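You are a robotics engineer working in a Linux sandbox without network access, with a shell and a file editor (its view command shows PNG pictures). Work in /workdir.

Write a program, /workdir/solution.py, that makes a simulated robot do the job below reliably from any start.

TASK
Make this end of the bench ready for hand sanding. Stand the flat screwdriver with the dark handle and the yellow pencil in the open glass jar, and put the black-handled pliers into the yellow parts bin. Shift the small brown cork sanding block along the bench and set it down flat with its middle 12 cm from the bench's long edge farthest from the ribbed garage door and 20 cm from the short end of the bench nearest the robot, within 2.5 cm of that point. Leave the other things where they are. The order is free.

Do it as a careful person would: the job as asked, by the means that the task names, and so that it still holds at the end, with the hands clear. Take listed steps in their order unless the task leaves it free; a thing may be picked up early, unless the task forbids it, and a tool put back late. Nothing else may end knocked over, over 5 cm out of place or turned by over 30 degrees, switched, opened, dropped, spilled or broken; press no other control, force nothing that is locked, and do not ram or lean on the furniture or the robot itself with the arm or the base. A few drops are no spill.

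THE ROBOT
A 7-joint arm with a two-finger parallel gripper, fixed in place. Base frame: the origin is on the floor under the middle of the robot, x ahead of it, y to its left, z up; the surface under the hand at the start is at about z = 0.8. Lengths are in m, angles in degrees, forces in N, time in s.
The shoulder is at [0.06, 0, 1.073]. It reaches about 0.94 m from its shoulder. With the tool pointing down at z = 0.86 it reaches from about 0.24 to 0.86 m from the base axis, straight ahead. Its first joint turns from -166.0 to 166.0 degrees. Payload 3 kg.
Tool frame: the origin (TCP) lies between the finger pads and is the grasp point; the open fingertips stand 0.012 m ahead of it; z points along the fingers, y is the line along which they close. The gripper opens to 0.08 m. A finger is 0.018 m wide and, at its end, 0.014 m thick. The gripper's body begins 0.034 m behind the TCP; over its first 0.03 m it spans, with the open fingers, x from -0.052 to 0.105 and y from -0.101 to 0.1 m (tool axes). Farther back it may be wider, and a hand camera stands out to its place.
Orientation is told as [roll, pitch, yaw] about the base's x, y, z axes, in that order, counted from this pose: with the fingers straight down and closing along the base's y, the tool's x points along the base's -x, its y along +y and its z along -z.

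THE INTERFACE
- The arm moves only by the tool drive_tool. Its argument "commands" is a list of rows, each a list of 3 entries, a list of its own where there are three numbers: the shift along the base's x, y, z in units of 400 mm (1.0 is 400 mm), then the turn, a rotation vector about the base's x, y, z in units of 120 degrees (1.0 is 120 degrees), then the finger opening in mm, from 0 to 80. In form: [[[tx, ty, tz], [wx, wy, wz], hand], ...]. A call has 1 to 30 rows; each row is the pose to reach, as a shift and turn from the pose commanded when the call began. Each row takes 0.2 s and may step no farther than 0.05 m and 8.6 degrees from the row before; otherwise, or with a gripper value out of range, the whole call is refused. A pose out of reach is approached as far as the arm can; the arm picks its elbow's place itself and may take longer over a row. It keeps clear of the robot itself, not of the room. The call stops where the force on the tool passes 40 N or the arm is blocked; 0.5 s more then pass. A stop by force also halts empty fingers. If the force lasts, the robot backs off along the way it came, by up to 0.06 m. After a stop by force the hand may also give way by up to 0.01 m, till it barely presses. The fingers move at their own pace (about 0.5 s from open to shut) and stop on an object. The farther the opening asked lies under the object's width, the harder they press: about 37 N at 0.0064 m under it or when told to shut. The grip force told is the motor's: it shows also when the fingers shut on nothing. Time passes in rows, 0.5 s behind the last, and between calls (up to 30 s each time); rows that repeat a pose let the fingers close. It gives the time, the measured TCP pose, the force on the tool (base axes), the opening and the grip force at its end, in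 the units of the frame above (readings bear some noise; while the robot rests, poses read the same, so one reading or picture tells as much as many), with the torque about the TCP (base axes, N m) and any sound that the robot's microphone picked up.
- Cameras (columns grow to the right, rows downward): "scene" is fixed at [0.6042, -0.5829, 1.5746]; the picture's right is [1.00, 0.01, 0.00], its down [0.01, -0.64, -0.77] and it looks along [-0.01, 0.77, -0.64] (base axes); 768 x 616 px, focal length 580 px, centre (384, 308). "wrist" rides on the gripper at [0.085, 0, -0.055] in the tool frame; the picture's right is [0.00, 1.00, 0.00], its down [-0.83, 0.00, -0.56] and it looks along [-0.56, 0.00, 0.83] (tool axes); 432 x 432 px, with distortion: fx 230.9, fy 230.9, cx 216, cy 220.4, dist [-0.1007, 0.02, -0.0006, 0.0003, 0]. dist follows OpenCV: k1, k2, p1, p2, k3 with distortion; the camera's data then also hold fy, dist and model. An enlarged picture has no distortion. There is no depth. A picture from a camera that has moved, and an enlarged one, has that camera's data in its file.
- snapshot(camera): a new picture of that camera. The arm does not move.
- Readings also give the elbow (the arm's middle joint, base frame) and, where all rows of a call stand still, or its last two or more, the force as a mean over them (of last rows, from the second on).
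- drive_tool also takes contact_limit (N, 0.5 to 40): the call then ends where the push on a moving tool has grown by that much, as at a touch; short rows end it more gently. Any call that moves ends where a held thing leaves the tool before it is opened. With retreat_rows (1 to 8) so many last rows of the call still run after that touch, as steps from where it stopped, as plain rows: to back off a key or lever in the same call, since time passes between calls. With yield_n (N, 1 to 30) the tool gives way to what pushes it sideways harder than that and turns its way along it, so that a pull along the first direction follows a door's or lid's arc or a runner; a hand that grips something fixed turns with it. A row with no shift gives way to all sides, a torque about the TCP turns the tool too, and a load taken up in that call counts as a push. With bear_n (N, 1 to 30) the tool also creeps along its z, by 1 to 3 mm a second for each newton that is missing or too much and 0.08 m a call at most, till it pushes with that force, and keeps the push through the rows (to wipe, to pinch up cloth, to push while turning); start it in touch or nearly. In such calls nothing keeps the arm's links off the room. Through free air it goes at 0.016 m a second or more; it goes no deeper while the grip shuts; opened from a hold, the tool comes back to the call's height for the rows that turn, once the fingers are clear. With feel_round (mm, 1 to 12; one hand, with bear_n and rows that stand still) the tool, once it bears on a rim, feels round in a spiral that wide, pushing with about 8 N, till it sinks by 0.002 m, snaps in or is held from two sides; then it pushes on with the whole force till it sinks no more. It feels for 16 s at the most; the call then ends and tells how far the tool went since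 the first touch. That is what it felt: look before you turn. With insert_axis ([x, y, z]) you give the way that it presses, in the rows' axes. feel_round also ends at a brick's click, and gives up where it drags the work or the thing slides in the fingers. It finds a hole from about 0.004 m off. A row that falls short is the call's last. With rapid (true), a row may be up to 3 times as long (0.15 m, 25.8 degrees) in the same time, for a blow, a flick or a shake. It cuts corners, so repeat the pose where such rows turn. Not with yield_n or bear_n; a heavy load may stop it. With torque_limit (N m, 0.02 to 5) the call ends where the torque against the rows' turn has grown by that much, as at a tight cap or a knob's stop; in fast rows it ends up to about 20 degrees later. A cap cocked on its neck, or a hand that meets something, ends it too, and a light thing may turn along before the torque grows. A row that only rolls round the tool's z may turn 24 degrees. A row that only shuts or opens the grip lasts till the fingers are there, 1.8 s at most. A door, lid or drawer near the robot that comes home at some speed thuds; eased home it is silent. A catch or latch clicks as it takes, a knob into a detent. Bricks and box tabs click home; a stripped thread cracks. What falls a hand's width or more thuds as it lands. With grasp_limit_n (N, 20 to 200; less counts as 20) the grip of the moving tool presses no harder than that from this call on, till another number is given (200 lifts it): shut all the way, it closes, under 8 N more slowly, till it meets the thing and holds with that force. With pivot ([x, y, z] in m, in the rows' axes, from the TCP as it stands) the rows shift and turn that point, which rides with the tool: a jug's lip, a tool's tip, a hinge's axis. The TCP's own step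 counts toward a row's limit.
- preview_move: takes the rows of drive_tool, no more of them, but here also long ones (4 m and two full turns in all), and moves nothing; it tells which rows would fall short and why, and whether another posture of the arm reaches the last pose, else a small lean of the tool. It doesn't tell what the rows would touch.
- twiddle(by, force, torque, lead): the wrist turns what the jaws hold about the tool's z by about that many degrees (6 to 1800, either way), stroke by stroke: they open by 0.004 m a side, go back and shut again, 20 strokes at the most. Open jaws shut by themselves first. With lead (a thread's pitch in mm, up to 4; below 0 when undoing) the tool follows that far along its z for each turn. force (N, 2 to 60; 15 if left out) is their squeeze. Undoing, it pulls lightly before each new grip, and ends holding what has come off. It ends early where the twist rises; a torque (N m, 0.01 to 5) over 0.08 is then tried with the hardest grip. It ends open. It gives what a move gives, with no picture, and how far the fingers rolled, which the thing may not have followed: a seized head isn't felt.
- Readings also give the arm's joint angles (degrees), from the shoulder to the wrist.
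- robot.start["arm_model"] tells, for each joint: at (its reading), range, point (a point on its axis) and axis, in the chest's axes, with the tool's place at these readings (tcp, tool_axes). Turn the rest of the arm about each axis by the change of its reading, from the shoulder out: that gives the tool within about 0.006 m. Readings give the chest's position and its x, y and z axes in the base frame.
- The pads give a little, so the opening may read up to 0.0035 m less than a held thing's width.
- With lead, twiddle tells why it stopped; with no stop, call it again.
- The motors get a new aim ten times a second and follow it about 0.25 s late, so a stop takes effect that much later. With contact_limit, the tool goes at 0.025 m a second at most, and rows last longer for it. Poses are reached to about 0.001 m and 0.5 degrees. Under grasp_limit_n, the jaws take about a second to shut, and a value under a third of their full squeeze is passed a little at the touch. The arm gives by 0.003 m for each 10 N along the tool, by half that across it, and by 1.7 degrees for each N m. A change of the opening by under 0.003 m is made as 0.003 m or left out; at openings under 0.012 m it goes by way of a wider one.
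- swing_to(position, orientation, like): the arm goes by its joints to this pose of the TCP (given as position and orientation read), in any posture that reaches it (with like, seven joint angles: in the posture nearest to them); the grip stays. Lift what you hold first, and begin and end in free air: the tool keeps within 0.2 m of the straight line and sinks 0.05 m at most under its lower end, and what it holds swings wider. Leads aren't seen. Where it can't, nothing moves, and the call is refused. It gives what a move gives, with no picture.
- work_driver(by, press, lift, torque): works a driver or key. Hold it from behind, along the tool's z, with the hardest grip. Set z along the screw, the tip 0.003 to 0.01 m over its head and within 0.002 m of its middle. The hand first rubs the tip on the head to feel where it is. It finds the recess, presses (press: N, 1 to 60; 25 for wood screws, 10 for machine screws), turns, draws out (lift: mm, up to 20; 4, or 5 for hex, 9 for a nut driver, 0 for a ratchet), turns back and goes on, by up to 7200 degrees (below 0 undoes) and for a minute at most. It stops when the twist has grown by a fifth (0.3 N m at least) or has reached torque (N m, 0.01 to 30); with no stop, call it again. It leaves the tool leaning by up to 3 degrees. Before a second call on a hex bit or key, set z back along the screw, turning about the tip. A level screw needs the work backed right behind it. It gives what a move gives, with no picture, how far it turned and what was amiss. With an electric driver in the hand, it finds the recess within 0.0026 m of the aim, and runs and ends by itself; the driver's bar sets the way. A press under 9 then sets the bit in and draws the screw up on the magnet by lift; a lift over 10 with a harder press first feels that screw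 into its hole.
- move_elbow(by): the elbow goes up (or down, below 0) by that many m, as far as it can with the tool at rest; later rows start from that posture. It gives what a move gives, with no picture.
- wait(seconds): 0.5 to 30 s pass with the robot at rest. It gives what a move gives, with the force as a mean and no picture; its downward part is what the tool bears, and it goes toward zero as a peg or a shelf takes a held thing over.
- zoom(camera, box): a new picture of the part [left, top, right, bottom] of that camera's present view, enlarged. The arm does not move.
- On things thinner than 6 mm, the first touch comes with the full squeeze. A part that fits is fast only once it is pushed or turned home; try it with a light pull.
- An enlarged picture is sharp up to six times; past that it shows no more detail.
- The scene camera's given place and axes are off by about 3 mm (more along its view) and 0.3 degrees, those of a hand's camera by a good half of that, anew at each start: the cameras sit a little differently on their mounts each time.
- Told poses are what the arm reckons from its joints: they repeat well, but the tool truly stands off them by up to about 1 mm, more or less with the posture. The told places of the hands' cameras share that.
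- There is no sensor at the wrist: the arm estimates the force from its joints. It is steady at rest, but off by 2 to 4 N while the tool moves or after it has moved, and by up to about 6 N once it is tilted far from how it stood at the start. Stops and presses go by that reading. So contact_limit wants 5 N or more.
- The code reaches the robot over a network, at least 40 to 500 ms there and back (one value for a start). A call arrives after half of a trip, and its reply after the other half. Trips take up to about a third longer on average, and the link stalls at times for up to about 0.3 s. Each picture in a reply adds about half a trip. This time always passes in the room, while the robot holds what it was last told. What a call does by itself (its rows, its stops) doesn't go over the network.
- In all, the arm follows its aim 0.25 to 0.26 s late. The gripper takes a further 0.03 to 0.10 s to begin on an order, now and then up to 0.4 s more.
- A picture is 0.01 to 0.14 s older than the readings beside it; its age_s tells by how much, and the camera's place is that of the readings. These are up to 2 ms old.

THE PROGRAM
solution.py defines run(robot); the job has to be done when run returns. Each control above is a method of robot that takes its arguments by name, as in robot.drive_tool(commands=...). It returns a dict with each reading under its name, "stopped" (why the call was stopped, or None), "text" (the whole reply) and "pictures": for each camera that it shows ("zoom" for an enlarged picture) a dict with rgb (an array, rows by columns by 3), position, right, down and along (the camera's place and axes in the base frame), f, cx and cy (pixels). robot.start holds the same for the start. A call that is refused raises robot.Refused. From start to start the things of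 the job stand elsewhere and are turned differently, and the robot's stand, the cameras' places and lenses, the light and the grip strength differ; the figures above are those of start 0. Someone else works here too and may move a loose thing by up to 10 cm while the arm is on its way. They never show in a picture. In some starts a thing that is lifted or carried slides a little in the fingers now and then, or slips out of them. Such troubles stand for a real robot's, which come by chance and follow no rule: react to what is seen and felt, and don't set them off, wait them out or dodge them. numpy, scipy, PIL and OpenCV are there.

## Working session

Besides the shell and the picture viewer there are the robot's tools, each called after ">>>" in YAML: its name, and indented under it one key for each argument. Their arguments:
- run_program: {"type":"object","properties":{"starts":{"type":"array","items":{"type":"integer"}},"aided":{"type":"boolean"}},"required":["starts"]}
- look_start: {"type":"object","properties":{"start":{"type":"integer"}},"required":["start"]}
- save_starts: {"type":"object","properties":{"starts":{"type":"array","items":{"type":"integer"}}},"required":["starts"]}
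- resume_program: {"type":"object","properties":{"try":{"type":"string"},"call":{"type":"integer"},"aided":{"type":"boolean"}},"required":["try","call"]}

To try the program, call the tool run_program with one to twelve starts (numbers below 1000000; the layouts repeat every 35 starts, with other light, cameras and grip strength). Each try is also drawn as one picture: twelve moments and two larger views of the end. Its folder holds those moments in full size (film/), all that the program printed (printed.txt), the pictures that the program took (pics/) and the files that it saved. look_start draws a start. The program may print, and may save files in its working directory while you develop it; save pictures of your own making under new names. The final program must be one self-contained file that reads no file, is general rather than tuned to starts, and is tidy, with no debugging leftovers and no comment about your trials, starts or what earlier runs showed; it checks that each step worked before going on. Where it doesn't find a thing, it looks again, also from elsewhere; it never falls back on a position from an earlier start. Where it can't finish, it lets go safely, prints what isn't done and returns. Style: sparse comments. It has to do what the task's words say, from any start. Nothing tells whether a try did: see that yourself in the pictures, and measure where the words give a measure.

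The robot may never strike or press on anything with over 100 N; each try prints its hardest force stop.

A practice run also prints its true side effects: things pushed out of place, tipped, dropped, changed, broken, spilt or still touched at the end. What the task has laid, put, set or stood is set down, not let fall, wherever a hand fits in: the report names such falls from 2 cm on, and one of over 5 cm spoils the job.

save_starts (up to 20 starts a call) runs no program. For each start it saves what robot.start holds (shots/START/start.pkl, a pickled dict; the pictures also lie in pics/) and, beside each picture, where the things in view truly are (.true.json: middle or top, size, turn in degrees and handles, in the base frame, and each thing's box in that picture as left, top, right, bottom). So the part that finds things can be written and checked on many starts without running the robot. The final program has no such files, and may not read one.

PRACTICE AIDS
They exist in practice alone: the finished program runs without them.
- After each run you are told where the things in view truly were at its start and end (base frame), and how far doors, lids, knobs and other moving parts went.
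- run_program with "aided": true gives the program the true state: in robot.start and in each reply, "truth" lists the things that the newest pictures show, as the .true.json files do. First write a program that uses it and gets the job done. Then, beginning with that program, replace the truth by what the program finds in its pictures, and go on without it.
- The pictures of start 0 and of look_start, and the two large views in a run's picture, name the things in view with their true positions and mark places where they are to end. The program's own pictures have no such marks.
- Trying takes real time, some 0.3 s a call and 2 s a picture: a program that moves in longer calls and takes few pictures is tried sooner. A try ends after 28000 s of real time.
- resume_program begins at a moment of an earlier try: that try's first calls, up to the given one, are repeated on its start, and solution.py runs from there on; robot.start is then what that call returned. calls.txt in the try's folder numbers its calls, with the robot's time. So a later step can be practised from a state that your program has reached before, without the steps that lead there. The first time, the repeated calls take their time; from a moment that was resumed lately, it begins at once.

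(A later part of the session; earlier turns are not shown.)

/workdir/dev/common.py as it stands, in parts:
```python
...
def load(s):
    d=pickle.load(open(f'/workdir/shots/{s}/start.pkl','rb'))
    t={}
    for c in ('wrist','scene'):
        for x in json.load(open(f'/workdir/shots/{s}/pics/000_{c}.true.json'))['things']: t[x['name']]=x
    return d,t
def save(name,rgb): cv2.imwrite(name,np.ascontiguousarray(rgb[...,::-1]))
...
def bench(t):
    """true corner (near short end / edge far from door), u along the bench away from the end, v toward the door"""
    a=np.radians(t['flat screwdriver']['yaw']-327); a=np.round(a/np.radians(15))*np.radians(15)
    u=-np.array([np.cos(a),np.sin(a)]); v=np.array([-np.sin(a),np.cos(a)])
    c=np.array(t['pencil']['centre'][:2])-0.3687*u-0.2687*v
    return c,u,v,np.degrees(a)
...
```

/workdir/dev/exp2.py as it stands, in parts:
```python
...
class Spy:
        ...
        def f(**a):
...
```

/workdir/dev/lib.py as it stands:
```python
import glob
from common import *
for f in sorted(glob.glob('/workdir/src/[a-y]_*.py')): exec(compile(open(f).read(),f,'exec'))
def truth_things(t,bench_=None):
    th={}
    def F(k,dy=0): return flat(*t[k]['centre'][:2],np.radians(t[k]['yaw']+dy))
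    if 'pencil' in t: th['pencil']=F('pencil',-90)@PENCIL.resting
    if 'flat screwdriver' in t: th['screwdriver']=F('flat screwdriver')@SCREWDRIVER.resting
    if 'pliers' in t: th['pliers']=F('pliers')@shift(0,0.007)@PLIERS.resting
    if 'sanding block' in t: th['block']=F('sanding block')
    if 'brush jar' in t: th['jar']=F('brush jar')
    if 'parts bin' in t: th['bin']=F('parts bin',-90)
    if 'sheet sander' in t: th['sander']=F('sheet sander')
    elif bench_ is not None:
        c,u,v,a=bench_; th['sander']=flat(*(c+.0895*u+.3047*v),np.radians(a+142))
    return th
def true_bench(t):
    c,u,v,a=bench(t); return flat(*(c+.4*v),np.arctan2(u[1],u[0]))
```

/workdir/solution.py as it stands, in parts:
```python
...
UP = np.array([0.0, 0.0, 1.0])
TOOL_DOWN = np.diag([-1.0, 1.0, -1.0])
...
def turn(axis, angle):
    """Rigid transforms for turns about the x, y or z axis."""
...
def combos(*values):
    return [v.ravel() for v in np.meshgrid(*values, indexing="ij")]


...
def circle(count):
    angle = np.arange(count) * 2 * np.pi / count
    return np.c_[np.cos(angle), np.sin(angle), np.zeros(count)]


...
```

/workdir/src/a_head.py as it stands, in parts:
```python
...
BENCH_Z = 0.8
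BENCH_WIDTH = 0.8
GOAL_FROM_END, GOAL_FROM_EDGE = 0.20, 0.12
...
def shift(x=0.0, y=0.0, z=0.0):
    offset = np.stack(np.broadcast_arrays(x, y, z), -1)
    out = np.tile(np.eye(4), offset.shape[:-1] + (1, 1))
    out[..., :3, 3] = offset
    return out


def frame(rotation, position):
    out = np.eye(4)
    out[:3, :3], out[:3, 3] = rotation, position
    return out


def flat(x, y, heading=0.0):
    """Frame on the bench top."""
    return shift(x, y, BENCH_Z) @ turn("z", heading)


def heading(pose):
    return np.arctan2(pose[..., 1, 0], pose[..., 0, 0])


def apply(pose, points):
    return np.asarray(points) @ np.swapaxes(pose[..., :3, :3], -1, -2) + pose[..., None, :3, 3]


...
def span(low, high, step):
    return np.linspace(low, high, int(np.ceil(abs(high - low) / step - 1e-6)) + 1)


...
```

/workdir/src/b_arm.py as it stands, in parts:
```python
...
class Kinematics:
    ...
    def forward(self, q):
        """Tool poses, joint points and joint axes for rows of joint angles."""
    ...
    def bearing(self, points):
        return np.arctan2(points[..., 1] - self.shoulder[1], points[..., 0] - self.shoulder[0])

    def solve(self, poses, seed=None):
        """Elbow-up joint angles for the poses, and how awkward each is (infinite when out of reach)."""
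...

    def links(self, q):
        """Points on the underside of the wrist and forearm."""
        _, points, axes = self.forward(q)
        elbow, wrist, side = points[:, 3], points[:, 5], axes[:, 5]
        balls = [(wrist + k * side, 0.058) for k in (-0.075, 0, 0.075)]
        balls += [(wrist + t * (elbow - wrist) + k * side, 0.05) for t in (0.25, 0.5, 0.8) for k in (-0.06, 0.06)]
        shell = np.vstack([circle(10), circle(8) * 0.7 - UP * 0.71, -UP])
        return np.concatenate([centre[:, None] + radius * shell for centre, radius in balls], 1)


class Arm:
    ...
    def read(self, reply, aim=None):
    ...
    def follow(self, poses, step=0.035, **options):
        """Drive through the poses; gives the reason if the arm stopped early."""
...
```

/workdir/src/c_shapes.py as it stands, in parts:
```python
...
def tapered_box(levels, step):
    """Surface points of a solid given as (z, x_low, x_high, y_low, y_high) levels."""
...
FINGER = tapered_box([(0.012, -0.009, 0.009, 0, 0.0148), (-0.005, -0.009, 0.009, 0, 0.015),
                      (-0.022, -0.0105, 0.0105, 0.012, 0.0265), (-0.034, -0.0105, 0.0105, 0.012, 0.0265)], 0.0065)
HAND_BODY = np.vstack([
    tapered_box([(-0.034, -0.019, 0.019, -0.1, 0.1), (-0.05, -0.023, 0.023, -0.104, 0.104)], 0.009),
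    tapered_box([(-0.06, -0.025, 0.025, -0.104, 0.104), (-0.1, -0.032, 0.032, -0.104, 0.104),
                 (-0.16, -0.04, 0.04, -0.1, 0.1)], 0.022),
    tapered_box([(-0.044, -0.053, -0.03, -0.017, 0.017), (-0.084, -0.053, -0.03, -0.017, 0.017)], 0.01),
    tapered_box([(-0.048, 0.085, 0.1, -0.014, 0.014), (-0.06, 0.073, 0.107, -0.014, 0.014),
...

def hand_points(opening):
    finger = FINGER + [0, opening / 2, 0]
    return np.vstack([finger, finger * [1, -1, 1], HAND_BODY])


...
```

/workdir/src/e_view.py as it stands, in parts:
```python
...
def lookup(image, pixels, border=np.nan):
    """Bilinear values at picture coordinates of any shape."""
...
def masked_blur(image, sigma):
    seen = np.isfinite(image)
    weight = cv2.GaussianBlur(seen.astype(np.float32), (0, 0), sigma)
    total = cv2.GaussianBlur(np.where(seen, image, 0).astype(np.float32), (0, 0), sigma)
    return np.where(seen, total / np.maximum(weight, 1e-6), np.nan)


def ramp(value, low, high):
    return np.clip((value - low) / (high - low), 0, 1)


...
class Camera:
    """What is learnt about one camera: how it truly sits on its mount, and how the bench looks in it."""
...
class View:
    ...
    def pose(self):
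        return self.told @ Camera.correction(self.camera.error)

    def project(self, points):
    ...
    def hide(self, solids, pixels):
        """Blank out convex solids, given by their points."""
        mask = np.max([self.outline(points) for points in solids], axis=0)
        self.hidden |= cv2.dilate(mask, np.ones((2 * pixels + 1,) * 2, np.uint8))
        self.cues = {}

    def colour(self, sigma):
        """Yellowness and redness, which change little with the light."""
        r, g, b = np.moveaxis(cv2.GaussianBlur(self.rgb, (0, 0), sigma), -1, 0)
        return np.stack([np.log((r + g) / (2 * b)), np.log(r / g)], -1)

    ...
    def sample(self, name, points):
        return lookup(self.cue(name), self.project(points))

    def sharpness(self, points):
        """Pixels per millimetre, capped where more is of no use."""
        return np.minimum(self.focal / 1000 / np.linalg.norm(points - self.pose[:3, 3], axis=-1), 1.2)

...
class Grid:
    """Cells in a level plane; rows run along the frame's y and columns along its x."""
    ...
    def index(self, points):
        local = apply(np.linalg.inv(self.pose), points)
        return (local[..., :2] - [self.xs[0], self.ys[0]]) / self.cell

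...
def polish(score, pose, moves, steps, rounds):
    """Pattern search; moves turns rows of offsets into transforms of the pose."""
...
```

View /workdir/dev/a.png

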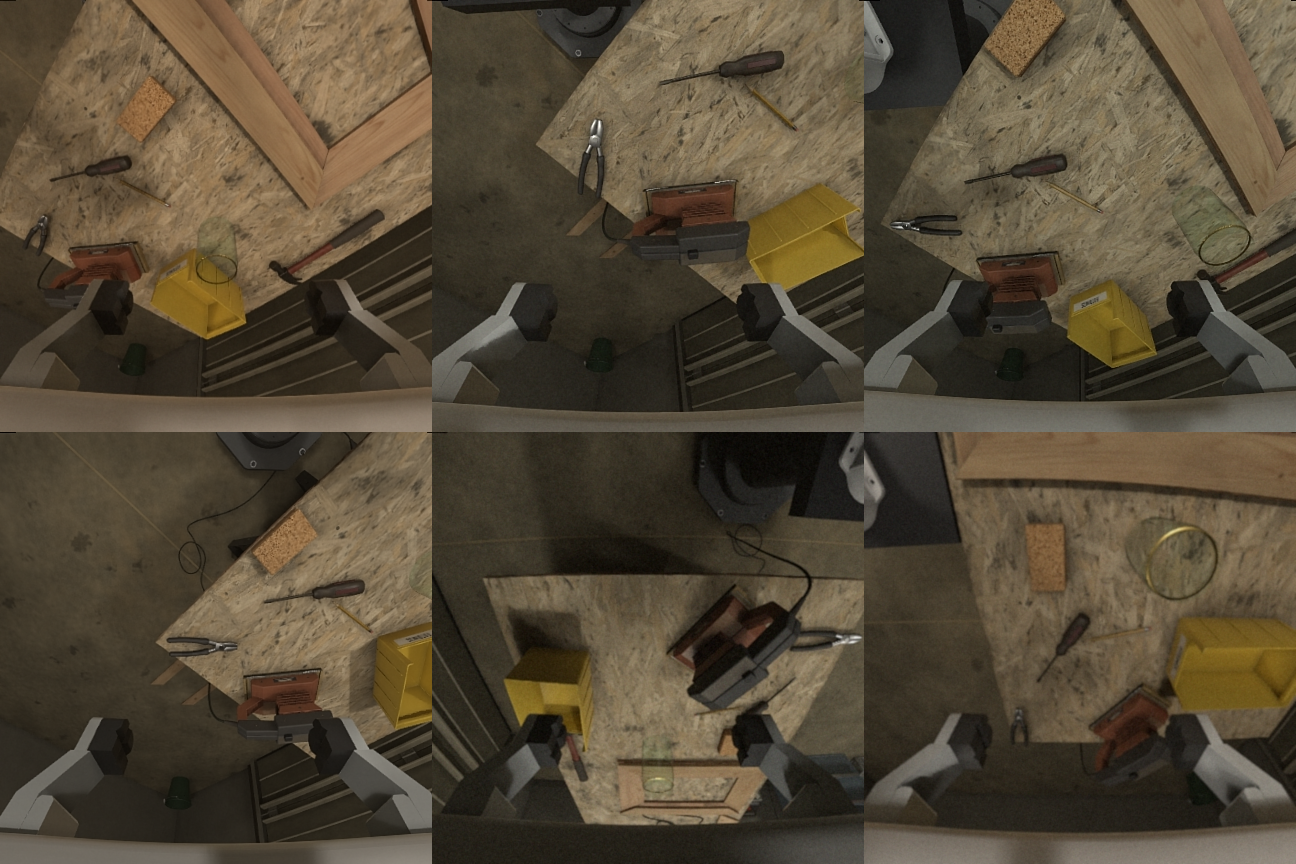

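```bash
cd /workdir && cat > src/f_bench.py <<'EOF'


# ---------------------------------------------------------------- the bench

def bench_edges(step):
    """Points on the end and the two long edges, with inward normals.

    The bench frame stands in the middle of the short end, with x running up the bench."""
    across, along = span(-0.39, 0.39, step), span(0.01, 0.8, step)
    points = [(0, y, 0) for y in across] + [(x, k * BENCH_WIDTH / 2, 0) for k in (-1, 1) for x in along]
    normals = [(1, 0, 0)] * len(across) + [(0, -k, 0) for k in (-1, 1) for _ in along]
    return np.array(points), np.array(normals, float)


def chipboard(view, grid):
    """1 where a view shows something as bright and as warm as the bench top, -1 where it is dark."""
    light = view.cue("light")
    warm = view.colour(2)[..., 0] > 0.17
    level = np.nanpercentile(np.where(warm, light, np.nan), 92) if np.isfinite(light[warm]).any() else np.inf
    image = 2 * ramp(light - level, -0.85, -0.45) - 1
    return lookup(np.where(warm, image, np.minimum(image, 0)).astype(np.float32), view.project(grid.points))


def find_bench(views):
    """The end of the bench next to the robot: bright inside three edges and dark outside them."""
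    grid = Grid(flat(0, 0), (-1.8, 1.8), (-1.8, 1.8), 0.01)
    layers = np.array([chipboard(view, grid) for view in views])
    wood = (np.nansum(layers, 0) / np.maximum(np.isfinite(layers).sum(0), 1)).astype(np.float32)
    middle, half = (len(grid.xs) / 2,) * 2, int(round(BENCH_WIDTH / 2 / grid.cell))
    x, y = np.meshgrid(grid.xs, grid.ys)
    outside = np.hypot(np.maximum(x, 0), np.maximum(np.abs(y) - BENCH_WIDTH / 2, 0))
    allowed = (outside > 0.05) & (outside < 0.7) & (x > -1.15)
    best = (-np.inf, None)
    for degrees in np.arange(0, 360, 1.5):
        turned = cv2.warpAffine(wood, cv2.getRotationMatrix2D(middle, degrees, 1), wood.shape)

        def total(margin):
            size = (100 + margin, 2 * (half + margin) + 1)
            return cv2.boxFilter(turned, -1, size, anchor=(margin, half + margin), normalize=False,
                                 borderType=cv2.BORDER_CONSTANT)

        score = np.where(allowed, 5 * total(0) - total(-0 + 18) - 1.5 * total(4) - 1.5 * inner(turned, half), -np.inf)
        at = np.unravel_index(np.argmax(score), score.shape)
        if score[at] > best[0]:
            best = (score[at], flat(0, 0, np.radians(degrees)) @ shift(x[at], y[at]))
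    return best[1]
EOF
python - <<'EOF'
import re
s=open('/workdir/src/f_bench.py').read()
a=s.index("        def total(margin):"); b=s.index("        at = np.unravel")
s=s[:a]+'''        score = np.zeros_like(turned)
        for margin, weight in ((-4, -2), (0, 6), (4, -2), (18, -1)):
            box = cv2.boxFilter(turned, -1, (100 + margin, 2 * (half + margin) + 1), anchor=(0, half + margin),
                                normalize=False, borderType=cv2.BORDER_CONSTANT)
            score += weight * np.roll(box, margin, 1)
        score[~allowed] = -np.inf
'''+s[b:]
s+='''

def fit_bench(views, bench):
    """Refine the bench frame on the step in brightness at its edges."""
    points, normals = bench_edges(0.008)

    def score(poses, size):
        at, inward = apply(poses, points), normals @ np.swapaxes(poses[:, :3, :3], 1, 2)
        total = np.zeros(len(poses))
        for view in views:
            side_hidden = ((view.pose[:3, 3] - apply(bench, points)) * (normals @ bench[:3, :3].T)).sum(-1) > -0.02
            reach = 0.0015 + 0.001 * size
            step = view.sample("light", at + reach * inward) - view.sample("light", at - reach * inward)
            total += (np.nan_to_num(step).clip(-0.2, 0.6) * view.sharpness(at) * (0.3 + side_hidden)).sum(1)
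        return total

    return polish(score, bench, slide, (0.001, 0.001, 0.002), (12, 6, 3, 1.5, 0.7))[0]
'''
open('/workdir/src/f_bench.py','w').write(s)
EOF
cat > dev/t_b.py <<'EOF'
from lib import *
import time
for s in range(35):
    d,t=load(s); t0=time.time()
    V=[View(d['pictures'][c],Camera()) for c in ('scene','wrist')]
    p,R=pose(d); V[1].hide([apply(frame(R,p),x) for x in (FINGER+[0,.04,0],(FINGER+[0,.04,0])*[1,-1,1],HAND_BODY[:300])],4)
    b=find_bench(V); e=np.linalg.inv(true_bench(t))@b; f=np.linalg.inv(true_bench(t))@fit_bench(V,b)
    r=np.linalg.inv(true_bench(t))@np.array([0,0,.8,1]); c=np.linalg.inv(true_bench(t))@np.r_[d['pictures']['scene']['position'],1]
    print(s,(e[:2,3]*1000).round(),np.degrees(heading(e)).round(1),(f[:2,3]*1000).round(),np.degrees(heading(f)).round(1),round(time.time()-t0,1),'robot',r[:2].round(2),'cam',c[:3].round(2),d['position'])
EOF
cd dev && python t_b.py
```

```text
0 [-10. -10.] -0.0 [-20. -20.] -0.6 0.6 robot [0.66 0.67] cam [-0.18  0.66  0.77] [0.417, 0.351, 1.2359]
1 [-20. -10.] -0.0 [-24. -22.] -0.3 0.7 robot [0.76 0.72] cam [-0.68  0.48  0.9 ] [0.1983, 0.3965, 1.2754]
2 [-21. -10.] -0.0 [-24.  18.] -0.1 0.6 robot [0.26 0.72] cam [1.16 0.06 1.16] [0.3611, 0.249, 1.2248]
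3 [-20. -20.] -0.0 [-17. -26.] 0.0 0.6 robot [0.76 0.62] cam [ 0.39 -0.61  0.83] [0.374, 0.2627, 1.2113]
4 [-21.  18.] -3.0 [-18. -22.] -0.2 0.6 robot [-0.24  0.42] cam [0.7  0.66 0.89] [0.3754, 0.1747, 1.1862]
5 [-14.   4.] -1.5 [-19. -17.] 0.2 0.6 robot [-0.24  0.52] cam [0.37 0.9  0.73] [0.4975, -0.0181, 1.1802]
6 [-10. -10.] -0.0 [-19. -16.] 0.1 0.6 robot [-0.34  0.42] cam [0.46 0.68 0.88] [0.1405, 0.4465, 1.2096]
7 [-18.  -2.] -1.5 [-19.  15.] -0.0 0.5 robot [0.31 0.67] cam [-0.35  0.1   0.98] [0.1898, 0.4357, 1.1756]
8 [-20. -10.] -0.0 [-22. -15.] -0.1 0.5 robot [-0.24  0.32] cam [ 0.75 -0.16  1.  ] [0.1741, 0.4166, 1.1773]
9 [-10.  20.] -0.0 [-12.  22.] -0.0 0.7 robot [0.66 0.72] cam [ 1.03 -0.27  0.75] [0.3798, 0.1508, 1.2544]
10 [1560.   -9.] 180.0 [1573.  -18.] 180.0 0.6 robot [0.71 0.62] cam [-0.42  0.01  0.8 ] [0.4967, -0.2376, 1.2289]
11 [1550.  -19.] 180.0 [1563.  -24.] -179.9 0.6 robot [0.71 0.62] cam [-0.26  0.16  0.91] [0.4407, -0.2207, 1.2361]
12 [-10. -10.] -0.0 [-14.  22.] 0.3 0.6 robot [-0.29  0.37] cam [ 0.72 -0.65  0.78] [0.2322, -0.4466, 1.1981]
13 [1549.  -10.] 180.0 [1570.  -13.] -179.8 0.5 robot [0.76 0.67] cam [-0.38  0.25  0.81] [0.3547, -0.228, 1.1932]
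14 [-20.  10.] -0.0 [-24.  16.] -0.0 0.6 robot [0.46 0.72] cam [-0.21 -0.03  0.93] [0.3465, 0.2786, 1.1883]
15 [610. 930.] -90.0 [620. 936.] -90.3 0.5 robot [0.01 0.67] cam [-0.06 -0.57  0.88] [0.3883, -0.1015, 1.2085]
16 [-10.   1.] -0.0 [-12.  11.] 0.1 0.6 robot [0.21 0.67] cam [ 0.9  -0.17  0.95] [0.1323, -0.4296, 1.1725]
17 [-20. -40.] -0.0 [-20. -42.] -0.2 0.6 robot [-0.19  0.47] cam [0.21 1.17 1.  ] [0.442, 0.1988, 1.253]
18 [1540.   -9.] 180.0 [1552.  -17.] -179.8 0.5 robot [0.56 0.62] cam [-0.3  -0.06  0.98] [0.3548, 0.4034, 1.2488]
19 [-21. -10.] -0.0 [-26. -19.] 0.1 0.6 robot [-0.24  0.52] cam [ 0.92 -0.21  0.87] [0.5529, -0.0235, 1.2144]
20 [-13.  -9.] 1.5 [-18.  12.] 0.2 0.6 robot [0.71 0.67] cam [ 0.69 -0.23  0.98] [0.1788, 0.4593, 1.1774]
21 [-20.  10.] -0.0 [-20.  33.] -0.3 0.6 robot [0.31 0.67] cam [ 0.84 -0.41  0.81] [0.3743, -0.2017, 1.2291]
22 [-10. -10.] -0.0 [-14. -14.] -0.1 0.6 robot [-0.29  0.37] cam [-0.05 -0.39  1.03] [0.2161, 0.3258, 1.2144]
23 [-20.  20.] -0.0 [-20.  24.] -0.2 0.5 robot [0.71 0.67] cam [ 0.88 -0.32  0.76] [0.4081, 0.1726, 1.1783]
24 [-21.   0.] -0.0 [-19.  20.] -0.4 0.6 robot [0.61 0.67] cam [ 0.94 -0.36  0.75] [0.4492, 0.0899, 1.2211]
25 [-21.   0.] -0.0 [-29.  17.] 0.3 0.6 robot [0.26 0.72] cam [0.91 0.71 0.84] [0.305, 0.2324, 1.2375]
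26 [-20. -20.] -0.0 [-20. -28.] -0.1 0.6 robot [-0.24  0.42] cam [ 0.98 -0.08  0.89] [0.2394, 0.366, 1.2463]
27 [-20.  10.] -0.0 [-24. -18.] -0.3 0.5 robot [-0.24  0.52] cam [0.82 0.56 0.91] [-0.0485, 0.5052, 1.1943]
28 [602. 993.] -88.5 [ 607. 1013.] -91.1 0.5 robot [0.11 0.67] cam [-0.14 -0.49  0.91] [0.383, 0.2728, 1.2604]
29 [588. 942.] -99.0 [608. 954.] -97.9 0.6 robot [-0.34  0.32] cam [ 0.33 -0.66  0.93] [0.4518, 0.2905, 1.1901]
30 [-21.   5.] -1.5 [-20. -11.] -0.0 0.6 robot [-0.24  0.02] cam [0.68 0.59 0.82] [0.4276, 0.027, 1.217]
31 [-20.  10.] -0.0 [-22.  21.] -0.3 0.7 robot [-0.29  0.37] cam [ 0.88 -0.37  0.9 ] [-0.0388, 0.4044, 1.2349]
32 [1460.  -20.] 180.0 [1455.  -25.] 180.0 0.7 robot [0.31 0.67] cam [-0.34 -0.12  0.94] [0.4475, 0.1109, 1.1734]
33 [ 380. -420.] 90.0 [ 379. -414.] 90.0 0.7 robot [-0.29  0.37] cam [-0.   -0.69  1.01] [0.3332, 0.4328, 1.275]
34 [-10.   0.] -0.0 [-15. -14.] 0.3 0.7 robot [0.31 0.67] cam [0.81 0.43 1.03] [0.4442, -0.1379, 1.2356]
```

```bash
cd /workdir && sed -i 's/^BENCH_WIDTH = 0.8$/BENCH_WIDTH = 0.84/' src/a_head.py && sed -i 's/-0.3687\*u-0.2687\*v/-0.3887*u-0.2887*v/' dev/common.py && sed -i 's/c+.4\*v/c+.42*v/; s/c+.0895\*u+.3047\*v/c+.1095*u+.3247*v/' dev/lib.py && cd dev && cat > t_x.py <<'EOF'
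from lib import *
ims=[]
for s in (10,13,32,15,29,33):
    d,t=load(s)
    V=[View(d['pictures'][c],Camera()) for c in ('scene','wrist')]
    p,R=pose(d); V[1].hide([apply(frame(R,p),x) for x in (FINGER+[0,.04,0],(FINGER+[0,.04,0])*[1,-1,1],HAND_BODY[:300])],4)
    g=Grid(true_bench(t),(-.6,2.2),(-1,1),.008)
    for v in V:
        w=chipboard(v,g); im=np.dstack([np.nan_to_num(w*127+128,nan=128)]*3).astype(np.uint8); im[np.isnan(w)]=(0,0,120); ims.append(im)
    ims.append(cv2.resize(d['pictures']['scene']['rgb'],(312,250)))
save('a.png',grid(ims,3))
EOF
python t_x.py
```

```text
(no output)
```

View /workdir/dev/a.png

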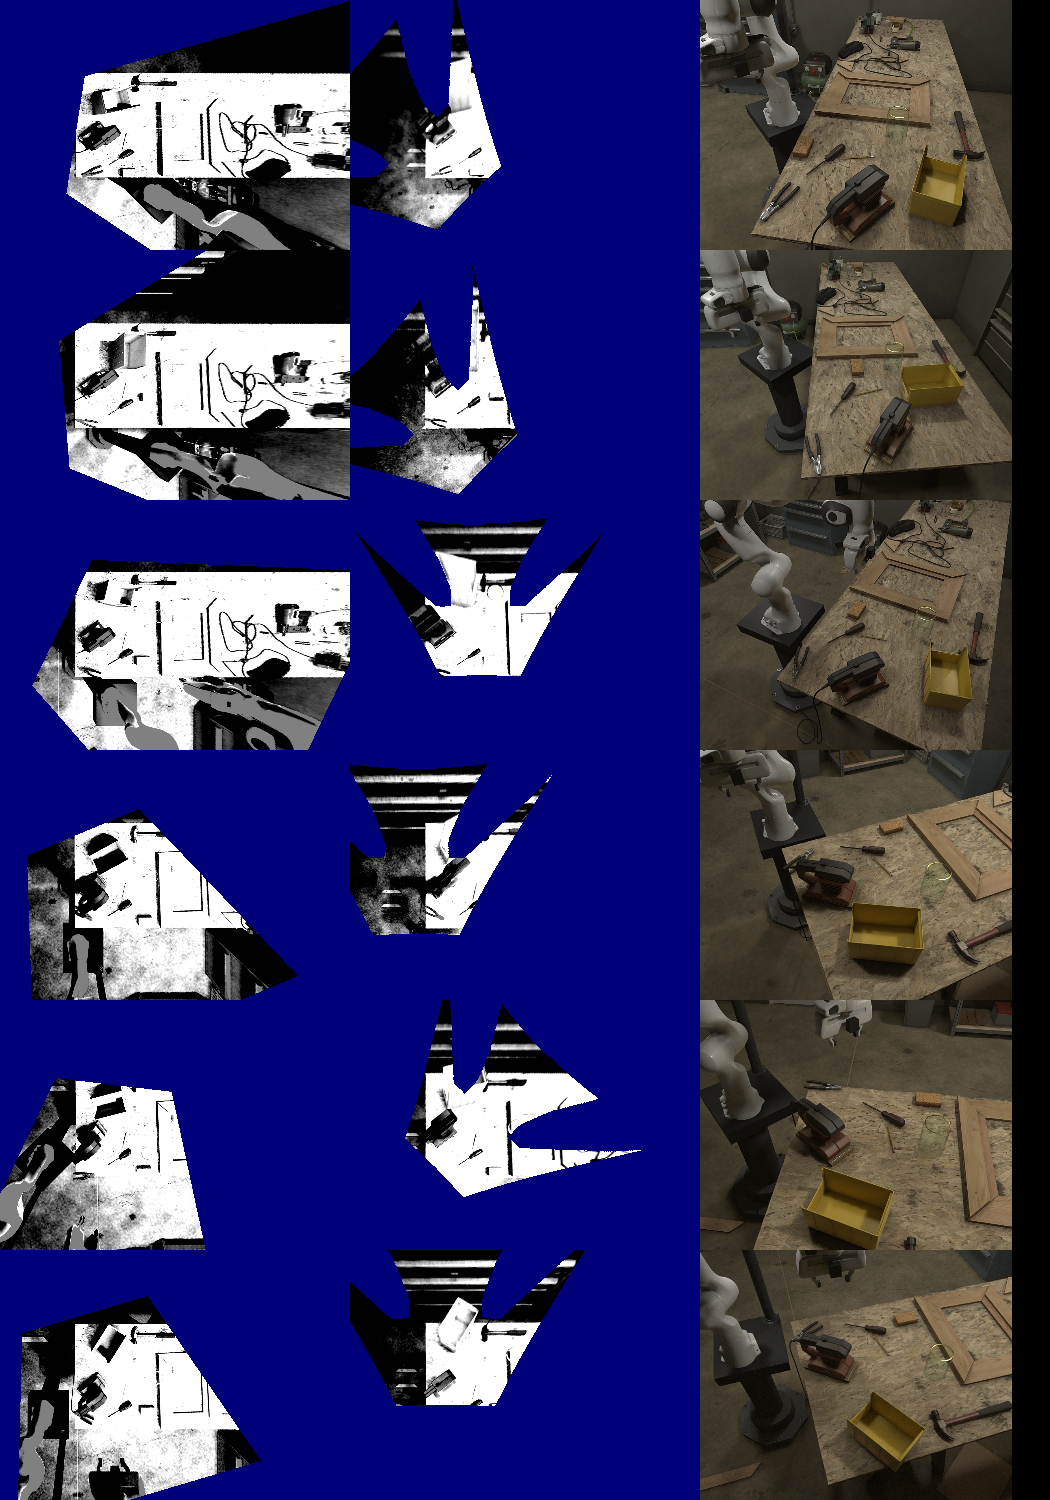

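```bash
cd /workdir && python - <<'EOF'
s=open('/workdir/src/f_bench.py').read()
a=s.index("def chipboard"); b=s.index("def fit_bench")
s=s[:a]+'''def chipboard(view, grid):
    """From 1 where a view shows something bright, warm and flecked like the bench top, to -1."""
    light = view.cue("light")
    flecks = masked_blur(np.minimum(np.abs(masked_blur(light, 1) - masked_blur(light, 3)), 0.08), 4)
    bright = np.exp(masked_blur(light, 1.5)) * ramp(view.colour(2)[..., 0], 0.1, 0.2)
    image = np.log(1e-3 + bright * np.sqrt(flecks))
    image = 2 * ramp(image - np.nanpercentile(image, 93), -0.9, -0.45) - 1
    return lookup(image.astype(np.float32), view.project(grid.points))


def find_bench(views):
    """The end of the bench next to the robot: chipboard inside three edges and none outside them."""
    grid = Grid(flat(0, 0), (-1.8, 1.8), (-1.8, 1.8), 0.01)
    layers = np.array([chipboard(view, grid) for view in views])
    wood = (np.nansum(layers, 0) / np.maximum(np.isfinite(layers).sum(0), 1)).astype(np.float32)
    middle, half = (len(grid.xs) / 2,) * 2, int(round(BENCH_WIDTH / 2 / grid.cell))
    x, y = np.meshgrid(grid.xs, grid.ys)
    outside = np.hypot(np.maximum(x, 0), np.maximum(np.abs(y) - BENCH_WIDTH / 2, 0))
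    allowed = (outside > 0.05) & (outside < 0.7) & (x > -1.1)
    best = (-np.inf, None)
    for degrees in np.arange(0, 360, 1.5):
        turned = cv2.warpAffine(wood, cv2.getRotationMatrix2D(middle, degrees, 1), wood.shape)

        def mean(x0, x1, y0, y1):
            box = cv2.blur(turned, (x1 - x0, y1 - y0), anchor=(0, 0), borderType=cv2.BORDER_CONSTANT)
            return np.roll(box, (-y0, -x0), (0, 1))

        end = mean(0, 8, -half, half) - mean(-8, 0, -half, half)
        sides = sum(mean(0, 90, *sorted((k * half, k * (half - 8)))) - mean(0, 90, *sorted((k * half, k * (half + 8))))
                    for k in (-1, 1))
        score = np.where(allowed, 1.5 * end + sides + 2 * mean(0, 90, -half, half) - mean(-30, 0, -half, half), -9)
        at = np.unravel_index(np.argmax(score), score.shape)
        if score[at] > best[0]:
            best = (score[at], flat(0, 0, np.radians(degrees)) @ shift(x[at], y[at]))
    return best[1]


'''+s[b:]
s=s.replace("span(-0.39, 0.39, step)","span(-0.41, 0.41, step)")
open('/workdir/src/f_bench.py','w').write(s)
EOF
cd dev && python t_b.py | cut -c1-60; python t_x.py
```

```text
0 [0. 0.] -0.0 [1. 0.] -0.6 0.8 robot [0.68 0.67] cam [-0.16
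1 [-0.  0.] -0.0 [-3. -2.] -0.2 0.7 robot [0.78 0.72] cam [-
2 [-11.   0.] -0.0 [-3. -1.] -0.0 0.7 robot [0.28 0.72] cam 
3 [-10.  -0.] -0.0 [ 2. -2.] -0.2 0.8 robot [0.78 0.62] cam 
4 [-1. 14.] -1.5 [ 3. -1.] -0.2 0.7 robot [-0.22  0.42] cam 
5 [-1. 10.] -0.0 [1. 4.] 0.2 0.7 robot [-0.22  0.52] cam [0.
6 [-0. 10.] -0.0 [2. 4.] 0.2 0.8 robot [-0.32  0.42] cam [0.
7 [-1.  0.] -0.0 [ 1. -4.] -0.1 0.7 robot [0.33 0.67] cam [-
8 [-0. 10.] -0.0 [-3.  4.] -0.2 0.7 robot [-0.22  0.32] cam 
9 [-0. 20.] -0.0 [8. 2.] -0.0 0.8 robot [0.68 0.72] cam [ 1.
10 [-16.  20.] -1.5 [ 2. -5.] 0.1 0.8 robot [0.73 0.62] cam 
11 [-0.  1.] -0.0 [-3. -6.] -0.0 0.8 robot [0.73 0.62] cam [
12 [-0. 20.] -0.0 [6. 2.] 0.3 1.0 robot [-0.27  0.37] cam [ 
13 [-1. 10.] -0.0 [-3.  1.] 0.1 0.9 robot [0.78 0.67] cam [-
14 [-0.  0.] -0.0 [-4. -5.] -0.0 0.7 robot [0.48 0.72] cam [
15 [-0. 10.] -0.0 [-2.  3.] -0.4 0.7 robot [0.03 0.67] cam [
16 [-13.  -6.] 1.5 [ 8. -4.] -0.2 0.7 robot [0.23 0.67] cam 
17 [-2.  6.] -1.5 [ -0. -22.] -0.2 0.7 robot [-0.17  0.47] c
18 [-10.   1.] -0.0 [-5. -5.] 0.5 0.8 robot [0.58 0.62] cam 
19 [-1. 10.] -0.0 [-6.  1.] 0.1 0.8 robot [-0.22  0.52] cam 
20 [420. 420.] -90.0 [421. 414.] -89.8 0.8 robot [0.73 0.67]
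21 [-10.  10.] -0.0 [ 0. 11.] -0.3 0.8 robot [0.33 0.67] cam
22 [-0. 10.] -0.0 [6. 5.] -0.1 0.7 robot [-0.27  0.37] cam [
23 [410. 430.] -90.0 [422. 423.] -90.2 0.8 robot [0.73 0.67]
24 [-11.  10.] -0.0 [0. 3.] -0.5 0.8 robot [0.63 0.67] cam [
25 [-11.  10.] -0.0 [-9. -3.] 0.4 0.7 robot [0.28 0.72] cam 
26 [-0.  0.] -0.0 [ 0. -7.] -0.1 0.8 robot [-0.22  0.42] cam
27 [410. 420.] -90.0 [419. 421.] -90.3 0.7 robot [-0.22  0.5
28 [-0. 20.] -0.0 [ 2. 10.] -0.0 1.0 robot [0.13 0.67] cam [
29 [-1.  0.] -0.0 [  2. -11.] -0.3 1.0 robot [-0.32  0.32] c
30 [-20.  10.] -0.0 [-1.  9.] -0.2 0.8 robot [-0.22  0.02] c
31 [-10.  10.] -0.0 [-2.  0.] -0.3 0.8 robot [-0.27  0.37] c
32 [-0.  0.] -0.0 [-1. -7.] -0.0 0.8 robot [0.33 0.67] cam [
33 [-10.  10.] -0.0 [-1.  6.] 0.1 0.7 robot [-0.27  0.37] ca
34 [-0. 10.] -0.0 [6. 4.] 0.0 0.7 robot [0.33 0.67] cam [0.8
```

View /workdir/dev/a.png

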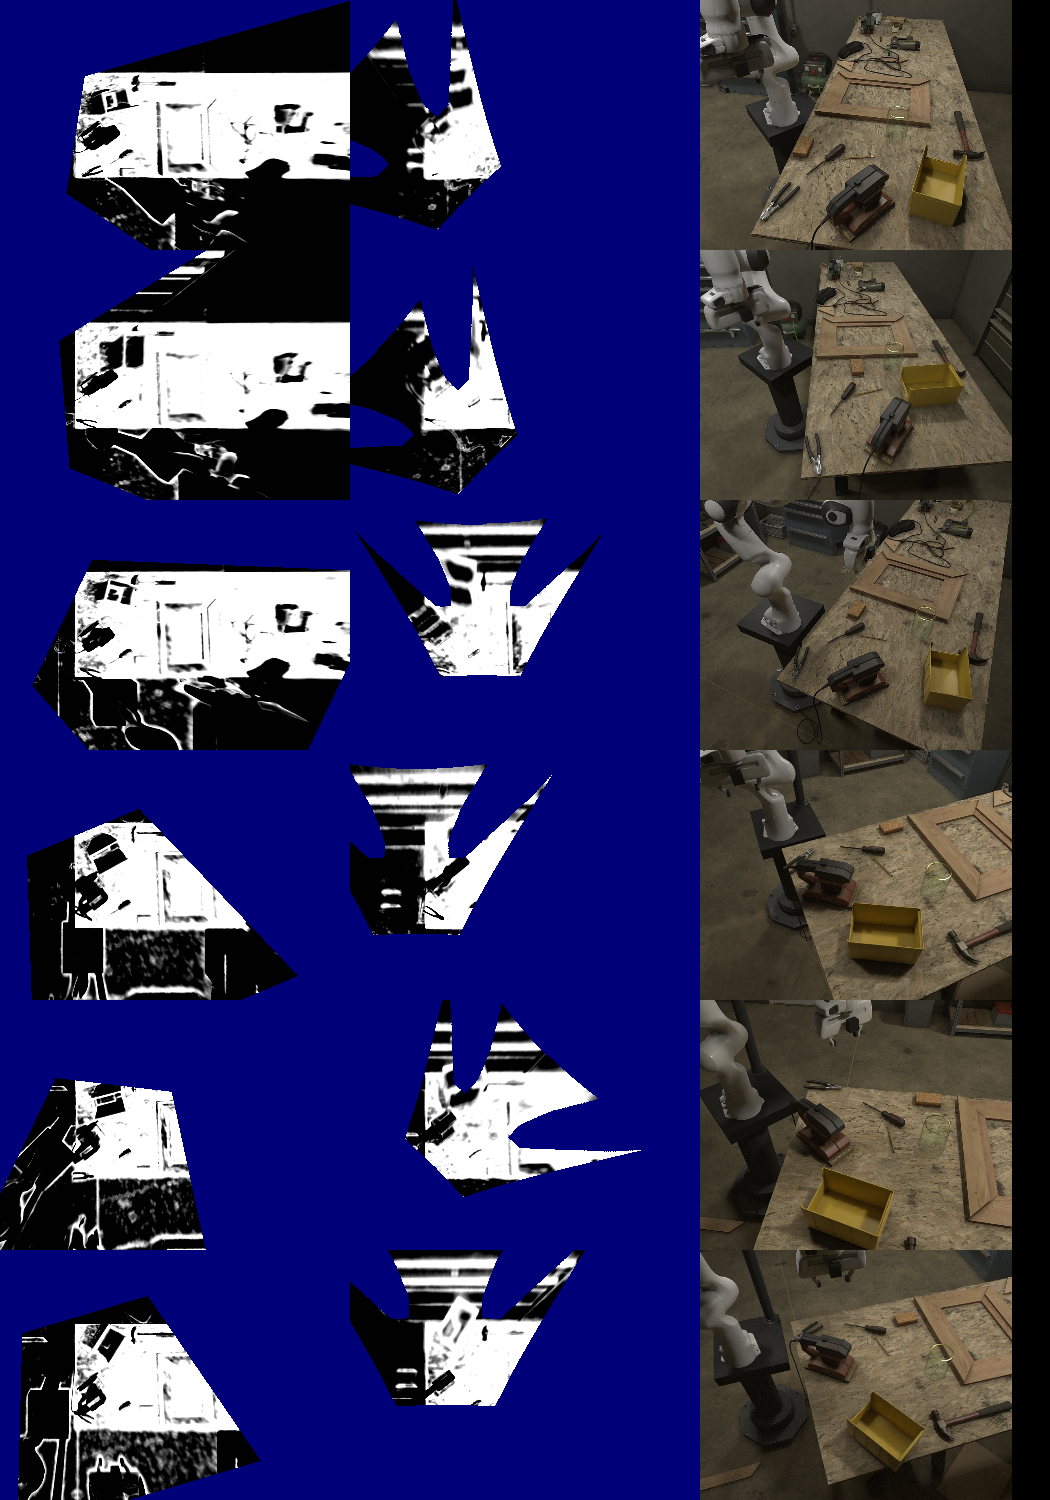

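```bash
cd /workdir && python - <<'EOF'
s=open('src/b_arm.py').read()
s=s.replace('''    def links(self, q):''','''    def solids(self, q):
        """Convex hulls round the links, for blanking them out of pictures."""
        tool, points, axes = (a[0] for a in self.forward(q[None]))
        ball = np.vstack([circle(8), circle(8)[:, [0, 2, 1]], circle(8)[:, [2, 0, 1]]])
        knots = [points[1] - 0.33 * UP, points[1], points[3], points[5], points[6], tool[:3, 3] - 0.14 * tool[:3, 2]]
        radii = (0.11, 0.115, 0.115, 0.1, 0.07, 0.055)
        return [np.vstack([knots[k] + radii[k] * ball, knots[k + 1] + radii[k + 1] * ball]) for k in range(5)]

    def links(self, q):''')
open('src/b_arm.py','w').write(s)
s=open('src/c_shapes.py').read()
a=s.index("HAND_BODY = np.vstack(["); b=s.index("PAD_Z")
s=s[:a]+'''PALM = np.vstack([
    tapered_box([(-0.034, -0.019, 0.019, -0.1, 0.1), (-0.05, -0.023, 0.023, -0.104, 0.104)], 0.009),
    tapered_box([(-0.06, -0.025, 0.025, -0.104, 0.104), (-0.1, -0.032, 0.032, -0.104, 0.104),
                 (-0.16, -0.04, 0.04, -0.1, 0.1)], 0.022)])
FITTINGS = [
    tapered_box([(-0.044, -0.053, -0.03, -0.017, 0.017), (-0.084, -0.053, -0.03, -0.017, 0.017)], 0.01),
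    tapered_box([(-0.048, 0.085, 0.1, -0.014, 0.014), (-0.06, 0.073, 0.107, -0.014, 0.014),
                 (-0.09, 0.073, 0.107, -0.014, 0.014)], 0.012),
    np.array([(0.03 + 0.045 * t, y, -0.087 + 0.02 * t) for t in span(0, 1, 0.2) for y in (-0.006, 0.006)]),
    np.vstack([0.048 * circle(14) + z * UP for z in span(-0.1, -0.29, 0.03)])]
HAND_BODY = np.vstack([PALM] + FITTINGS)
'''+s[b:]
s=s.replace('''def hand_points(opening):
    finger = FINGER + [0, opening / 2, 0]
    return np.vstack([finger, finger * [1, -1, 1], HAND_BODY])
''','''def fingers(opening):
    finger = FINGER + [0, opening / 2, 0]
    return [finger, finger * [1, -1, 1]]


def hand_points(opening):
    return np.vstack(fingers(opening) + [HAND_BODY])
''')
open('src/c_shapes.py','w').write(s)
EOF
cat > dev/collect.py <<'EOF'

import pickle
LOG=[]
def run(robot):
    arm=Arm(robot); K=arm.kinematics; cams={'scene':Camera(),'wrist':Camera()}; views=[]
    def add(cam,pic,reply):
        v=View(pic,cams[cam]); sol=[apply(arm.pose,p) for p in fingers(arm.opening)+[PALM]]
        if cam=='scene': sol+=K.solids(arm.joints)+[apply(arm.pose,p) for p in FITTINGS]
        v.hide(sol,3); views.append(v)
        LOG.append(dict(cam=cam,pic=pic,pose=arm.pose,q=arm.joints,opening=arm.opening,truth=reply.get('truth')))
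        return v
    for c in cams: add(c,robot.start['pictures'][c],robot.start)
    scene=views[0]
    bench=find_bench(views)
    def zoom(points):
        px=scene.project(points); px=px[np.isfinite(px).all(1)]
        lo,hi=px.min(0).clip(0,scene.size),px.max(0).clip(0,scene.size)
        size=scene.size*np.clip(((hi-lo)/scene.size).max(),1/5,1); lo=np.clip((lo+hi-size)/2,0,scene.size-size)
        r=robot.zoom(camera='scene',box=[int(v) for v in (*lo,*(lo+size))]); add('scene',r['pictures']['zoom'],r)
    def travel(goal):
        q1=K.solve(goal[None])[0][0]; q0=arm.joints; a=arm.aim
        ts=span(0,1,1/(np.abs(q1-q0).max()/0.12+1))[1:]
        P=K.forward(q0+ts[:,None]*(q1-q0))[0]; P[-1]=goal
        print('travel',arm.follow(P,step=.045),np.degrees(q1).round(),np.degrees(arm.joints).round())
    spots=apply(bench,[(.17,.2,0),(.17,-.2,0),(.55,-.2,0),(.55,.2,0)])
    spots=spots[np.argsort(K.bearing(spots))]
    if abs(K.bearing(spots[0])-arm.joints[0])>abs(K.bearing(spots[-1])-arm.joints[0]): spots=spots[::-1]
    for k,(spot,roll) in enumerate(zip(spots,(-50,10,70,130))):
        lean,rl,ds=combos(np.radians([-10,0,10,20,30,40,50]),np.radians(roll+np.array([-40,-20,0,20,40])),(.36,.42))
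        P=shift(*spot)@turn('z',K.bearing(spot))@turn('y',-lean)@turn('z',rl)@shift(-.03,0,ds)@frame(TOOL_DOWN,[0,0,0])
        q,c=K.solve(P); c=c+2*lean**2+.5*(rl-np.radians(roll))**2+ds+np.where(apply(P,HAND_BODY)[...,2].min(1)<1.06,np.inf,0)
        c+=20*np.maximum(0,.3-np.linalg.norm(P[:,:2,3]-K.shoulder[:2],axis=1))
        print(k,c.min().round(2),np.degrees([lean[c.argmin()],rl[c.argmin()]]))
        if np.isfinite(c.min()): travel(P[c.argmin()])
        r=robot.snapshot(camera='wrist'); add('wrist',r['pictures']['wrist'],r)
        zoom(np.vstack([spots[(k+2)%4]+.26*circle(12),spots[(k+2)%4]+.16*UP]))
    pickle.dump(dict(log=LOG,start={k:v for k,v in robot.start.items() if k!='pictures'}),open('survey.pkl','wb'))
EOF
cat src/[a-y]_*.py dev/collect.py > solution.py
```

```text
(no output)
```

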